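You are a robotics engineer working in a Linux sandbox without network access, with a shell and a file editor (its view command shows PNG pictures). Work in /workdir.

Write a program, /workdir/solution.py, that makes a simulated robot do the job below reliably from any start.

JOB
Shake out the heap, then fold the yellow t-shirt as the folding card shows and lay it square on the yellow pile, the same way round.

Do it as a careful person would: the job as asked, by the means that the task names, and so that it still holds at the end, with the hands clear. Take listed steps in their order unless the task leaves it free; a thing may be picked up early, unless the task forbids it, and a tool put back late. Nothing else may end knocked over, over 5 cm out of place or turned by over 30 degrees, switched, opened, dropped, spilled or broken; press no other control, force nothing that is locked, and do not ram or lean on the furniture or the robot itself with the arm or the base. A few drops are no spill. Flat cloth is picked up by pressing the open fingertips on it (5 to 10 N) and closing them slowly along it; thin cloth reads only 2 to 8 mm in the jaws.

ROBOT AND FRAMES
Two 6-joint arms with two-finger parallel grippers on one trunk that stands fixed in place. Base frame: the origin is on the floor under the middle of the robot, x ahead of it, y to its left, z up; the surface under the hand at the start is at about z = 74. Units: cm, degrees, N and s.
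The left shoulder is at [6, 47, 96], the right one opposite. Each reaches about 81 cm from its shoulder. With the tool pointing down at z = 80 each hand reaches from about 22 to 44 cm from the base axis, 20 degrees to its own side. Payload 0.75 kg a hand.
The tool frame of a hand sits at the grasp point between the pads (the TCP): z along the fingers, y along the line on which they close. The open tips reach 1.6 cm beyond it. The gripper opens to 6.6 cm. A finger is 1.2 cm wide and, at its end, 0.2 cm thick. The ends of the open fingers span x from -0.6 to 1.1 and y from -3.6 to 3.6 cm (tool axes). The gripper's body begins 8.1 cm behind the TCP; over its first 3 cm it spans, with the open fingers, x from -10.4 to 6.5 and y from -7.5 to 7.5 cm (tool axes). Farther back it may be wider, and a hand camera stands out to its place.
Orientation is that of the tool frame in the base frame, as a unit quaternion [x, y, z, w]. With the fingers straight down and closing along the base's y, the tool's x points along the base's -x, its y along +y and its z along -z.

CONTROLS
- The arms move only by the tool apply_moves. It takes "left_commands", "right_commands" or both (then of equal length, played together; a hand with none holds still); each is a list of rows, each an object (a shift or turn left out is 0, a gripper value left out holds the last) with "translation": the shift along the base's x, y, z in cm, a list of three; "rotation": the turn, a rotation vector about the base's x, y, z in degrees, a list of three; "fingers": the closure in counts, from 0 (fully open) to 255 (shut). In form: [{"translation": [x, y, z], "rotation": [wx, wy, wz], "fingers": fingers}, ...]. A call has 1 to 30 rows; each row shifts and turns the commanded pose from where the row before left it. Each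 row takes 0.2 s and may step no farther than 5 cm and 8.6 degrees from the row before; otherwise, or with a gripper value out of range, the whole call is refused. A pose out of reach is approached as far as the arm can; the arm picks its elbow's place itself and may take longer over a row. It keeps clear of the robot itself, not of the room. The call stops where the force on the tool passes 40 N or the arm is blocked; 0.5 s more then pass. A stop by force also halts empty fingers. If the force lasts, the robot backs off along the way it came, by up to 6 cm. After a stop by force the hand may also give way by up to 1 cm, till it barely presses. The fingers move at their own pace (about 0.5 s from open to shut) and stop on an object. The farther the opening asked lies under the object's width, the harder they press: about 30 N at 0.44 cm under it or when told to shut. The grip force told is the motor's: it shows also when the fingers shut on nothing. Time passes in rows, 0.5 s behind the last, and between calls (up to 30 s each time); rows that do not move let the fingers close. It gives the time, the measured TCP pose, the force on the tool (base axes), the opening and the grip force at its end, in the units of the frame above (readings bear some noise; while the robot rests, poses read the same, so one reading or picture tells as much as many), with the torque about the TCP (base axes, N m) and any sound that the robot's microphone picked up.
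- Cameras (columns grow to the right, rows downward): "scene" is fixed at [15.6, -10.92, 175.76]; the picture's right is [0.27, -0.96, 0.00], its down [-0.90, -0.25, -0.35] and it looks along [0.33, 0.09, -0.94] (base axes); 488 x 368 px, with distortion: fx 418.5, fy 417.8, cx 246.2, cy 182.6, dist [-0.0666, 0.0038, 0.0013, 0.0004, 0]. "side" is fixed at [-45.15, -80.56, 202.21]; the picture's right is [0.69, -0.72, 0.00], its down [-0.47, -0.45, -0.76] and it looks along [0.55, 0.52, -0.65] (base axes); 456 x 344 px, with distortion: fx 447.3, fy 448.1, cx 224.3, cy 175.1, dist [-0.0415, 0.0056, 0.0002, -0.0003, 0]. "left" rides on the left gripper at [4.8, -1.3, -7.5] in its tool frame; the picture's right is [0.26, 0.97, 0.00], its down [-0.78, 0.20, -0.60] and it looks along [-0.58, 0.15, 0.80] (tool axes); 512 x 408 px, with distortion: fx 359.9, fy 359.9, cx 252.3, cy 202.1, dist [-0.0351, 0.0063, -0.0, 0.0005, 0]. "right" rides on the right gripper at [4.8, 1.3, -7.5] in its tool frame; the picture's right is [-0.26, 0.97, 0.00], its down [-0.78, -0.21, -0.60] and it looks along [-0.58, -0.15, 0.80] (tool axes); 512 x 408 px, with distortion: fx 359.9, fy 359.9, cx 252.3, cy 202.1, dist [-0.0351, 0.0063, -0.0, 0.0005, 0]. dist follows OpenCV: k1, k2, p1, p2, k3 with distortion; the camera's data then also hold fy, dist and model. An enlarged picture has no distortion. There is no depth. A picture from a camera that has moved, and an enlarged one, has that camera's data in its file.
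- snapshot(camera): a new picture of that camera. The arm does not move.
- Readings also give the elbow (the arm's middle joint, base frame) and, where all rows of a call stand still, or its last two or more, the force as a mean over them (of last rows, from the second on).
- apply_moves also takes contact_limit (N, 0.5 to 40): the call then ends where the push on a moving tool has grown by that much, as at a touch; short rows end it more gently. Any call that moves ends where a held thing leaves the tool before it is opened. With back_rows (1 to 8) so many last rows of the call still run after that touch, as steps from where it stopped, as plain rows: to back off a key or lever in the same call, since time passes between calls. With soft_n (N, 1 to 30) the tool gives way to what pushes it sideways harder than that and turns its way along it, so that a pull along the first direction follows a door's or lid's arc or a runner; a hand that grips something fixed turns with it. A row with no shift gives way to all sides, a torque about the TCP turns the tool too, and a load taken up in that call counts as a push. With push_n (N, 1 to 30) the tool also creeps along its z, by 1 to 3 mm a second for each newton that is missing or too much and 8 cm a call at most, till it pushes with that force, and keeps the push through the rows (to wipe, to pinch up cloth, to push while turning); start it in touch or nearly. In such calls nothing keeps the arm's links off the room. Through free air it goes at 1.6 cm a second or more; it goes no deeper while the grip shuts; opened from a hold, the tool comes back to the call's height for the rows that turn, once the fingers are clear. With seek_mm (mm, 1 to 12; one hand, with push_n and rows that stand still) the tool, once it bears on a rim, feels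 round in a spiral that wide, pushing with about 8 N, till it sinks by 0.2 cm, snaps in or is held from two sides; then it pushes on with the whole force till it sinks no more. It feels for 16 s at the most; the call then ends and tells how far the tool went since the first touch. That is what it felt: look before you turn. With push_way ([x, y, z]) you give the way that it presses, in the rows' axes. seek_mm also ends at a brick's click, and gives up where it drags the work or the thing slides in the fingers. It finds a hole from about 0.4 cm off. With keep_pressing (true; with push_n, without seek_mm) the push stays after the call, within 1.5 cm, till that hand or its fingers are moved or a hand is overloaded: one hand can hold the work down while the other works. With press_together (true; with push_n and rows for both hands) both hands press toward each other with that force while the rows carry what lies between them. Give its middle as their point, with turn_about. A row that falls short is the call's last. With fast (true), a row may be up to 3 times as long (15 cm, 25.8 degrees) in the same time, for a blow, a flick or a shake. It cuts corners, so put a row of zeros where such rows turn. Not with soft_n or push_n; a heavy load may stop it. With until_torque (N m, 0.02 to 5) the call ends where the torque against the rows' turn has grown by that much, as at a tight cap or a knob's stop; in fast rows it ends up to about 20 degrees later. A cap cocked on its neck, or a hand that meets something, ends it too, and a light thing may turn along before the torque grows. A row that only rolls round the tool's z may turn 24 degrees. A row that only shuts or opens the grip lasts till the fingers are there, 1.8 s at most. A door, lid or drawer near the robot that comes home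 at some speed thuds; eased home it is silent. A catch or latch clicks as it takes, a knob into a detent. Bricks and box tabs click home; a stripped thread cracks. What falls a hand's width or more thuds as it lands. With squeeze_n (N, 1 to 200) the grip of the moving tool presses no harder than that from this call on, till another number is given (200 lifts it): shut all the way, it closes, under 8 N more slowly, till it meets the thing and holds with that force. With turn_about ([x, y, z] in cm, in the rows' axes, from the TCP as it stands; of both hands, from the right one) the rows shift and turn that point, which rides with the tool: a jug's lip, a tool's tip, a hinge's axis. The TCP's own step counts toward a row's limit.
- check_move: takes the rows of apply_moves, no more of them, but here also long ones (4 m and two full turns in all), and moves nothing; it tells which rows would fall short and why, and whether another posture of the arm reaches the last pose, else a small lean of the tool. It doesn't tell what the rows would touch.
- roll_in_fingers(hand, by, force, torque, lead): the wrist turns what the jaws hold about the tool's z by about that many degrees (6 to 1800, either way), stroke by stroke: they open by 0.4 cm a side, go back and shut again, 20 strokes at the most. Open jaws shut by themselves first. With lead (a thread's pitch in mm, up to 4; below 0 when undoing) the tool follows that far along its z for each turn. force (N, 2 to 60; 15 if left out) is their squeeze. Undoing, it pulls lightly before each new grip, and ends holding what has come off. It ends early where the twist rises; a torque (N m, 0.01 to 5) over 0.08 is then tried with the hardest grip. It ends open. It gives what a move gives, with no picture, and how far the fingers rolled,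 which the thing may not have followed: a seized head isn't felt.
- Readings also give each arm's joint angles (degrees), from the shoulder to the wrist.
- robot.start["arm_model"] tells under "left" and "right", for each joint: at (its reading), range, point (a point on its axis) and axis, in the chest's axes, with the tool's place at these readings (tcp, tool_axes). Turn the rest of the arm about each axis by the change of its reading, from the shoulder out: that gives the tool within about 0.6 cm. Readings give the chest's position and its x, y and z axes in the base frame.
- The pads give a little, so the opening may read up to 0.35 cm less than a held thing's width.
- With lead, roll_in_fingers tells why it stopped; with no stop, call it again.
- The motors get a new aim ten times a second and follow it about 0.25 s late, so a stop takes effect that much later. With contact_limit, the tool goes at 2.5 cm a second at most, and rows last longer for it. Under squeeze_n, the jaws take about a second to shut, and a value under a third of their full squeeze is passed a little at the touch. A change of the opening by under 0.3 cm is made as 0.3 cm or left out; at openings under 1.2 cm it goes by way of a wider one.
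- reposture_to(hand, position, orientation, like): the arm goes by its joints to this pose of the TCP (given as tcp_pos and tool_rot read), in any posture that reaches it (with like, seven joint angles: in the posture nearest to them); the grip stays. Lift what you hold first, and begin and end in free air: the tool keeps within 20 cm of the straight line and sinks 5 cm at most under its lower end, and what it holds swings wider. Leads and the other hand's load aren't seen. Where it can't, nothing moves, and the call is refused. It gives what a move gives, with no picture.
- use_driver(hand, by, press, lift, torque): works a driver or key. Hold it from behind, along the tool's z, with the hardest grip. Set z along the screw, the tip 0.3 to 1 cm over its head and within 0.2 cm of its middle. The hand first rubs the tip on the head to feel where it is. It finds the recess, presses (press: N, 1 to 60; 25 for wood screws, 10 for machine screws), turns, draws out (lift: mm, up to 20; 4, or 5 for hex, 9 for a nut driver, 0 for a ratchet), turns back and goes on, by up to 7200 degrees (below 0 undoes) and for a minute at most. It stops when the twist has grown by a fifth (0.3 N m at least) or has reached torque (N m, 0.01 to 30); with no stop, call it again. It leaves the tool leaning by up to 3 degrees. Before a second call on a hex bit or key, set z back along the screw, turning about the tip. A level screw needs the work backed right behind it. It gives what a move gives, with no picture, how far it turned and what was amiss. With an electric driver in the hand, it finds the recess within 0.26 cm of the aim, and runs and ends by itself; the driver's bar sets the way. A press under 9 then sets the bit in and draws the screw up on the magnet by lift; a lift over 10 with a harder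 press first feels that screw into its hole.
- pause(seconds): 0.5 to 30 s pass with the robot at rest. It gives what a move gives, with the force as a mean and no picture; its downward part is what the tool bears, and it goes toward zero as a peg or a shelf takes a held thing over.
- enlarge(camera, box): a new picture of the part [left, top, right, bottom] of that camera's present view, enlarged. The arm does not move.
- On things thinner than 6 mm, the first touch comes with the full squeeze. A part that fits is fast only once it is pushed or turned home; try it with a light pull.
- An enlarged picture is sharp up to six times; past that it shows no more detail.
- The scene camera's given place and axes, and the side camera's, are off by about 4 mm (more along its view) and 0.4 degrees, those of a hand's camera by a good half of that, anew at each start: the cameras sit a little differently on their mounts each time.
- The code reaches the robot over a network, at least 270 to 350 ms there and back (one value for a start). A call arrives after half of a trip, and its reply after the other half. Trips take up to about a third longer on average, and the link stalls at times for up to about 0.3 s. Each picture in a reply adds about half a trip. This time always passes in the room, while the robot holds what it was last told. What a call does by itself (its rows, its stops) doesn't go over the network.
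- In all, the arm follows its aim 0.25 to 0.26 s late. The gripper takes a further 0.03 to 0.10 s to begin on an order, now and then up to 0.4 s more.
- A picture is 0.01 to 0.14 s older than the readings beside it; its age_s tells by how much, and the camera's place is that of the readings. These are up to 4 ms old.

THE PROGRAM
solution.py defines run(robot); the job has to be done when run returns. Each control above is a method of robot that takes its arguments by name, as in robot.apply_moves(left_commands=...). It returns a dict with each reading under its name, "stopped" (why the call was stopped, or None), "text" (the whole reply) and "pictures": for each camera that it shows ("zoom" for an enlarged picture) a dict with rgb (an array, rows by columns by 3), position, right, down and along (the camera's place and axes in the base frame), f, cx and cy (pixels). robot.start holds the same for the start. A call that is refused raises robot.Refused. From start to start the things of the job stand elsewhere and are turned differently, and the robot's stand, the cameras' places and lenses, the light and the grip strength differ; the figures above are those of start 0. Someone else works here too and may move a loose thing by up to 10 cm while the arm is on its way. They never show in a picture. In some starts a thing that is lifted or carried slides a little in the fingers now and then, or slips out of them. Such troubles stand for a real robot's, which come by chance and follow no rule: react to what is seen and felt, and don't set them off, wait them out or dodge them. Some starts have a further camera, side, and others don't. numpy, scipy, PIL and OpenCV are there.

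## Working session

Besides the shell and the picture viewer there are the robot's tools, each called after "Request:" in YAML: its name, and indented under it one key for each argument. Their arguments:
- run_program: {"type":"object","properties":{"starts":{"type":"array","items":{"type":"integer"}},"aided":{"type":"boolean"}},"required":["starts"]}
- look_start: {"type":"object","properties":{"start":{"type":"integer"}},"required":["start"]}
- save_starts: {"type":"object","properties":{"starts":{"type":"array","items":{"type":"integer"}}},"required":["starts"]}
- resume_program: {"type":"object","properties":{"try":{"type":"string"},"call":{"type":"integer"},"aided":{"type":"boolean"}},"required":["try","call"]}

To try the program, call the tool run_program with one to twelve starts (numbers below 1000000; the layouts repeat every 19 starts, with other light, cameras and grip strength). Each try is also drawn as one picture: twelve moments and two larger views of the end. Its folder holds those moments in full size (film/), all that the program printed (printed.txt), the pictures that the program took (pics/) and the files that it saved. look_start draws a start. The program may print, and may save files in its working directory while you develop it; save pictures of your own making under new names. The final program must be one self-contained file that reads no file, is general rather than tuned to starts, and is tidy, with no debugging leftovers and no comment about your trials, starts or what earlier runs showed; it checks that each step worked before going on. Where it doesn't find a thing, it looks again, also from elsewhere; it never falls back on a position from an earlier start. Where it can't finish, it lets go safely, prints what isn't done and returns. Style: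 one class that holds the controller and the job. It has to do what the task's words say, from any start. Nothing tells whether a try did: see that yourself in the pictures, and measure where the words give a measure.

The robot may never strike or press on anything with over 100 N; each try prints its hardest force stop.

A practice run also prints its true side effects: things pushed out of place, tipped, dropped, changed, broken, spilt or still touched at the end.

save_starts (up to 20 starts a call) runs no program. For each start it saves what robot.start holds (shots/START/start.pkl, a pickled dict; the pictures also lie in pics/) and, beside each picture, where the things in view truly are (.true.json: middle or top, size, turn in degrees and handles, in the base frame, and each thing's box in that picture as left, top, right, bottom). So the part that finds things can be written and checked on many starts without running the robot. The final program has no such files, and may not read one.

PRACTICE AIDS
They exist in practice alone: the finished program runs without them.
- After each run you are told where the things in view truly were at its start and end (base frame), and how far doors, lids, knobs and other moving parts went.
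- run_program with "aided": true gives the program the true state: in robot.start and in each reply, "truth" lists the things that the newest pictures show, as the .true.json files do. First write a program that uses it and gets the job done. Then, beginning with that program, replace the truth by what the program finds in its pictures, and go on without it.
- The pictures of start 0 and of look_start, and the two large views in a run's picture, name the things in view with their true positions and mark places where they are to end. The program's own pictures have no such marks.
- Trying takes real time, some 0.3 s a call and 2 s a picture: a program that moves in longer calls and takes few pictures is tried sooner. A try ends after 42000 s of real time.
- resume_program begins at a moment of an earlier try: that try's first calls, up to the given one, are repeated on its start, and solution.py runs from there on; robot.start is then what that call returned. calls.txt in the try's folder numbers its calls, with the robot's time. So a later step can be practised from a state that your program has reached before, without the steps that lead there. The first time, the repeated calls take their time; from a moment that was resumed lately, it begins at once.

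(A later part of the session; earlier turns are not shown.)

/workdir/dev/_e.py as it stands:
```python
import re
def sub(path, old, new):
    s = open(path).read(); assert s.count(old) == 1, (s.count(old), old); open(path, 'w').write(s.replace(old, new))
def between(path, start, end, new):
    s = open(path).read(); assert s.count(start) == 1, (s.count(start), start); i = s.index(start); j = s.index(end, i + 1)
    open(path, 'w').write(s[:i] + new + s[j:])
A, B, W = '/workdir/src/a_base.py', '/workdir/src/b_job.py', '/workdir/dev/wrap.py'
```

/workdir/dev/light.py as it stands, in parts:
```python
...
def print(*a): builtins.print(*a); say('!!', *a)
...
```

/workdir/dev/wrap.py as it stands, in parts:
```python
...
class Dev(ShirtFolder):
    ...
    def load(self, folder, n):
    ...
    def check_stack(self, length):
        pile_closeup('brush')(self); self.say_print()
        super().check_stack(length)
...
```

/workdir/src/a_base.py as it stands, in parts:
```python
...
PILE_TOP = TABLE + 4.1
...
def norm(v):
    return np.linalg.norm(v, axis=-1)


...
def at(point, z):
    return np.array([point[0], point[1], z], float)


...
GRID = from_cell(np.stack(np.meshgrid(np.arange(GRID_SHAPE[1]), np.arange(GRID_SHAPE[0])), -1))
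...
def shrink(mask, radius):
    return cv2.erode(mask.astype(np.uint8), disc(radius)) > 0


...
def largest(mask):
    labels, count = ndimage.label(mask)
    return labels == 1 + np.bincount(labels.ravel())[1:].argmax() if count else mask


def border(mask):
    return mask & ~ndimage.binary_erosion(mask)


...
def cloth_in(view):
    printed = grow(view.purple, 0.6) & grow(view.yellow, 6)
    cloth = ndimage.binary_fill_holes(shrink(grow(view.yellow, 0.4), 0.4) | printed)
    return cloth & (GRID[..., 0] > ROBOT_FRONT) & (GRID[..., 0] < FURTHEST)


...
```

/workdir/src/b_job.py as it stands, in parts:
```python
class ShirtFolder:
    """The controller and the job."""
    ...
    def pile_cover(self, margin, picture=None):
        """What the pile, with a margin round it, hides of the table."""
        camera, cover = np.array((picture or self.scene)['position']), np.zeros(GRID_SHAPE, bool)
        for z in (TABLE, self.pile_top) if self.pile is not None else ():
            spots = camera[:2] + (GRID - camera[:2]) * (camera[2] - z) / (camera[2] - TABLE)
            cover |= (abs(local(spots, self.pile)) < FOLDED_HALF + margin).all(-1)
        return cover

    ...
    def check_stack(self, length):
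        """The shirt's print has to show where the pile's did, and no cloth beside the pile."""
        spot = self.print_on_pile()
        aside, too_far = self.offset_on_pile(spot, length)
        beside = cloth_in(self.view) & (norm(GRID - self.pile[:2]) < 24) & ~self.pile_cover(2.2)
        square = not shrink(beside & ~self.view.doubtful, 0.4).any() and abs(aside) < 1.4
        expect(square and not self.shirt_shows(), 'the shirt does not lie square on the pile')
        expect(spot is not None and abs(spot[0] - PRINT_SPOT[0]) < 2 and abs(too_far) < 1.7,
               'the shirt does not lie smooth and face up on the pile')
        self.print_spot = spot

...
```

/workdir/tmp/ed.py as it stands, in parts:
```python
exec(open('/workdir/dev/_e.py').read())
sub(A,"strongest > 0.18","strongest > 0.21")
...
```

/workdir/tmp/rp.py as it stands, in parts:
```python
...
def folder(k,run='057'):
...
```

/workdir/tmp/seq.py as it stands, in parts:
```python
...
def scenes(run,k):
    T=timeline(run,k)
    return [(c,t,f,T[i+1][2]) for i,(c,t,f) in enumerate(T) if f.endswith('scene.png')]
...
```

View /workdir/tmp/c.png

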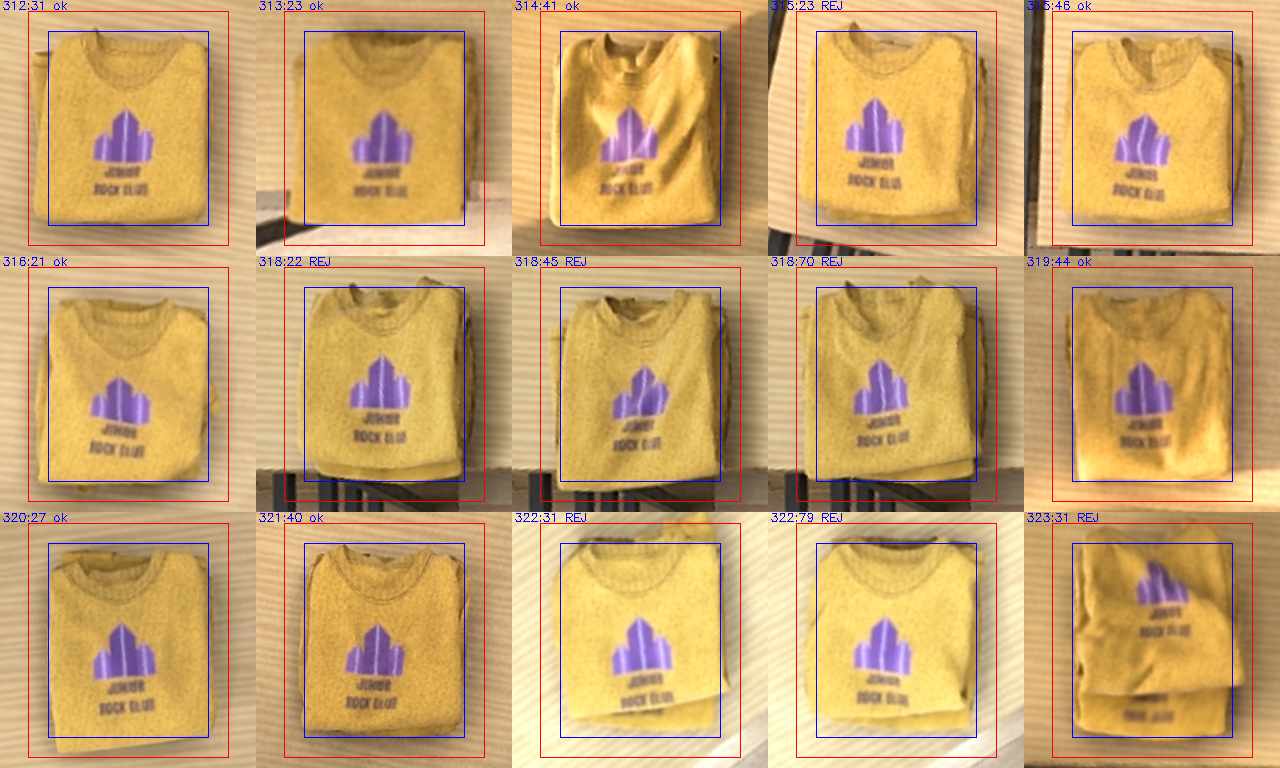

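```bash
cd /workdir && cat > tmp/chk.py <<'E'
exec(open('/workdir/tmp/rp.py').read())
f=folder(318,'059'); ims=[]
L=open('runs/059_start318/log.txt').read().splitlines()
piles=[np.array(eval(l.split('pile ')[1])) for l in L if l.startswith('== stack')]
for n,p in zip((22,45,70),piles):
    f.pile=p; f.print_spot,f.pile_top=None,PILE_TOP+2.5; f.at(n-1)
    b=shrink(cloth_in(f.view)&(norm(GRID-f.pile[:2])<24)&~f.pile_cover(2.2)&~f.view.doubtful,0.4)
    print(n,p,'edge',f.edge,'beside',b.sum()/25,GRID[b].min(0) if b.any() else '',GRID[b].max(0) if b.any() else '','shirt',f.shirt.sum()/25,GRID[f.shirt].mean(0) if f.shirt.any() else '')
    im=f.view.rgb[:,:,::-1].copy(); im[border(cloth_in(f.view))]=(0,255,0); im[border(f.pile_cover(2.2))]=(255,0,0); im[b]=(0,0,255); ims.append(im[80:390,40:450])
cv2.imwrite('tmp/d.png',np.hstack(ims))
E
timeout 40 python tmp/chk.py
```

```text
22 [39.5  22.45  0.  ] edge 30.0 beside 0.36 [40.8 42.8] [50.6 43. ] shirt 30.12 [ 49.45258964 -68.28393094]
45 [39.49 22.44  0.  ] edge 30.0 beside 0.12 [40.6 42.8] [46.2 42.8] shirt 30.04 [ 49.46018642 -68.28229028]
70 [39.5  22.44  0.  ] edge 30.0 beside 0.08 [46.6 42.8] [46.8 42.8] shirt 30.12 [ 49.45258964 -68.28393094]
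```

View /workdir/tmp/d.png

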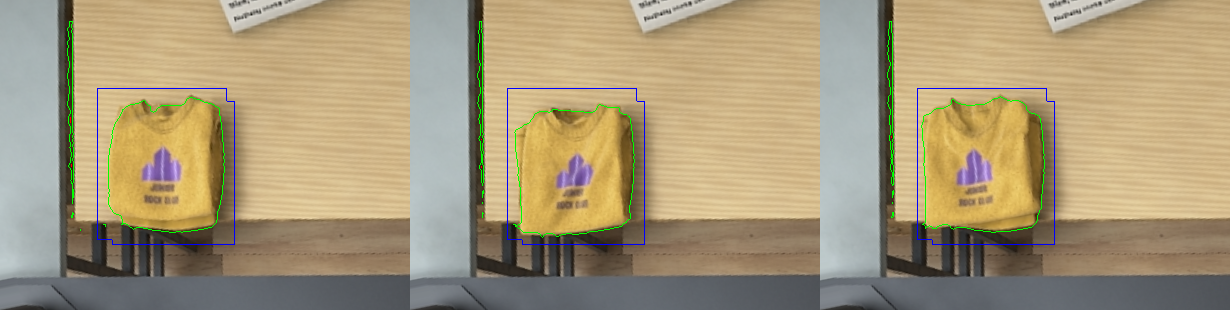

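```bash
cd /workdir && cmp solution.py <(cat src/a_base.py src/b_job.py) && echo clean-in-place; grep -E '^== (attempt|make_room|fetch_pile|stack|return_pile|clear_pile)' runs/059_start318/log.txt | cut -c1-90 | head -30
```

```text
clean-in-place
== attempt look 2 wall 97 t 69.3 pile [46.1, 19.75, 7.5]
== make_room look 4 wall 474 t 90.2 pile [46.1, 19.75, 7.5]
== make_room look 8 wall 1456 t 152.8 pile [46.1, 19.75, 7.5]
== fetch_pile look 18 wall 2902 t 281.3 pile [44.09, 26.32, 13.0]
== stack look 20 wall 2940 t 301.6 pile [39.5, 22.45, 0.0]
== attempt look 22 wall 3960 t 371.8 pile [39.5, 22.45, 0.0]
== clear_pile look 22 wall 3960 t 371.8 pile [39.5, 22.45, 0.0]
== make_room look 28 wall 5472 t 446.0 pile [39.49, 22.45, 0.0]
== make_room look 33 wall 6870 t 541.6 pile [39.5, 22.44, 0.0]
== fetch_pile look 42 wall 8086 t 662.9 pile [39.49, 22.44, 0.0]
== stack look 42 wall 8086 t 662.9 pile [39.49, 22.44, 0.0]
== attempt look 45 wall 8731 t 745.6 pile [39.49, 22.44, 0.0]
== clear_pile look 45 wall 8731 t 745.6 pile [39.49, 22.44, 0.0]
== make_room look 49 wall 9081 t 788.8 pile [39.5, 22.44, 0.0]
== make_room look 55 wall 9749 t 884.7 pile [39.5, 22.44, 0.0]
== make_room look 59 wall 10344 t 946.8 pile [39.5, 22.44, 0.0]
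== fetch_pile look 68 wall 11405 t 1067.3 pile [39.5, 22.44, 0.0]
== stack look 68 wall 11405 t 1067.3 pile [39.5, 22.44, 0.0]
== attempt look 70 wall 12006 t 1137.3 pile [39.5, 22.44, 0.0]
== clear_pile look 70 wall 12006 t 1137.3 pile [39.5, 22.44, 0.0]
== make_room look 74 wall 12608 t 1184.0 pile [39.5, 22.44, 0.0]
== make_room look 80 wall 13604 t 1279.5 pile [39.5, 22.44, 0.0]
== attempt look 83 wall 14539 t 1373.6 pile [39.5, 22.44, 0.0]
== make_room look 85 wall 14697 t 1394.3 pile [39.5, 22.44, 0.0]
== make_room look 89 wall 15279 t 1461.3 pile [39.5, 22.44, 0.0]
```

```bash
cd /workdir && python - <<'E'
exec(open('/workdir/dev/_e.py').read())
sub(B,'''        """The shirt's print has to show where the pile's did, and no cloth beside the pile."""
''','''        """No cloth may reach out beside the pile, and the shirt's print has to show where the pile's did.

        On a brushed shirt the print lies a little further toward the collar.
        """
''')
sub(B,"""        beside = cloth_in(self.view) & (norm(GRID - self.pile[:2]) < 24) & ~self.pile_cover(2.2)
""","""        stack = largest(cloth_in(self.view) & (norm(GRID - self.pile[:2]) < 24))
        beside = stack & ~self.pile_cover(2.2)
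""")
sub(B,"abs(too_far) < 1.7,","abs(too_far - 0.55) < 1.7,")
E
cat > tmp/chk2.py <<'E'
exec(open('/workdir/tmp/rp.py').read())
from multiprocessing import Pool
def one(k):
    S=scenes('059',k); st=pickle.load(open(f'/workdir/shots/{k%19}/start.pkl','rb')); out=[]
    class R: start=st
    L=open(f'runs/059_start{k}/log.txt').read().splitlines()
    for i,l in enumerate(L):
        if l.startswith('== stack'): pile=np.array(eval(l.split('pile ')[1]))
        m=re.search(r'offset_on_pile .* look (\d+) w \[([\d.]+)',l)
        if m and float(m[2])>3:
            n=int(m[1]); f=ShirtFolder(R); P={'scene':load(S[n-1][2]),'side':load(S[n-1][3])}; f.snapshot=lambda c:P[c]
            f.pile,f.print_spot,f.pile_top=pile,None,PILE_TOP+2.5
            try: f.check_stack(length); r='ok'
            except RuntimeError as e: r='REJ '+str(e)
            out.append(f"{k}:{n} was {'REJ' if L[i+1].startswith('!!') else 'ok'} now {r}")
        if l.startswith('   fold_hem'): length=float(l.split()[1])
    return out
if __name__=='__main__':
    with Pool(2) as p:
        for o in p.imap(one,(312,313,314,315,316,318,319,320,321,322,323)): print(*o,sep='\n')
E
OMP_NUM_THREADS=1 timeout 60 python tmp/chk2.py; awk 'length>120' src/*.py
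```

```text
312:31 was ok now ok
313:23 was ok now ok
314:41 was ok now ok
315:23 was REJ now ok
315:46 was ok now ok
316:21 was ok now ok
318:22 was REJ now ok
318:45 was REJ now ok
318:70 was REJ now ok
319:44 was ok now ok
320:27 was ok now ok
321:40 was ok now ok
322:31 was REJ now REJ the shirt does not lie square on the pile
322:79 was REJ now REJ the shirt does not lie smooth and face up on the pile
323:31 was REJ now REJ the shirt does not lie smooth and face up on the pile
```

```bash
cd /workdir && cat src/a_base.py src/b_job.py > solution.py && python -m py_compile solution.py && grep -nE 'open\(|truth|imwrite|pickle|TimeUp|import (os|time)' solution.py; grep -c '^class ' solution.py; tail -3 solution.py
```

```text
1

def run(robot):
    ShirtFolder(robot).run()
```

Request:
run_program:
  starts: [13]
  aided: true

```text
start 13: the program ran to its end; ended at 37 s after 22 calls; force stops 0; side effects: none; picture: runs/060_start13/film.png
truly, at the start (base frame, cm): yellow t-shirt middle [54.0, 15.1, 77.5], its own corners (two of the hem, then the upper outer ends) [[59.5, 11.6, 74.1], [52.7, 13.0, 74.1], [48.7, 24.3, 74.1], [55.8, 19.3, 74.1]], the middle of its top edge [54.9, 17.6, 81.6], 17% lying open; folded yellow t-shirt middle [37.8, 33.4, 77.1], turned -35.0 degrees; folded yellow t-shirt middle [37.7, 35.1, 75.0], turned -38.0 degrees; folding card middle [65.2, 48.2, 88.5], turned -33.0 degrees
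truly, at the end (base frame, cm): yellow t-shirt middle [54.0, 15.1, 77.5], its own corners (two of the hem, then the upper outer ends) [[59.5, 11.6, 74.1], [52.7, 13.0, 74.1], [48.7, 24.3, 74.1], [55.8, 19.3, 74.1]], the middle of its top edge [54.9, 17.6, 81.6], 17% lying open; folded yellow t-shirt middle [37.8, 33.4, 77.1], turned -35.0 degrees; folded yellow t-shirt middle [37.7, 35.1, 75.0], turned -38.0 degrees
A step went wrong: the table does not lie in reach of both hands.
A step went wrong: the table does not lie in reach of both hands.
Not done: the shirt does not lie neatly folded on its pile.
```

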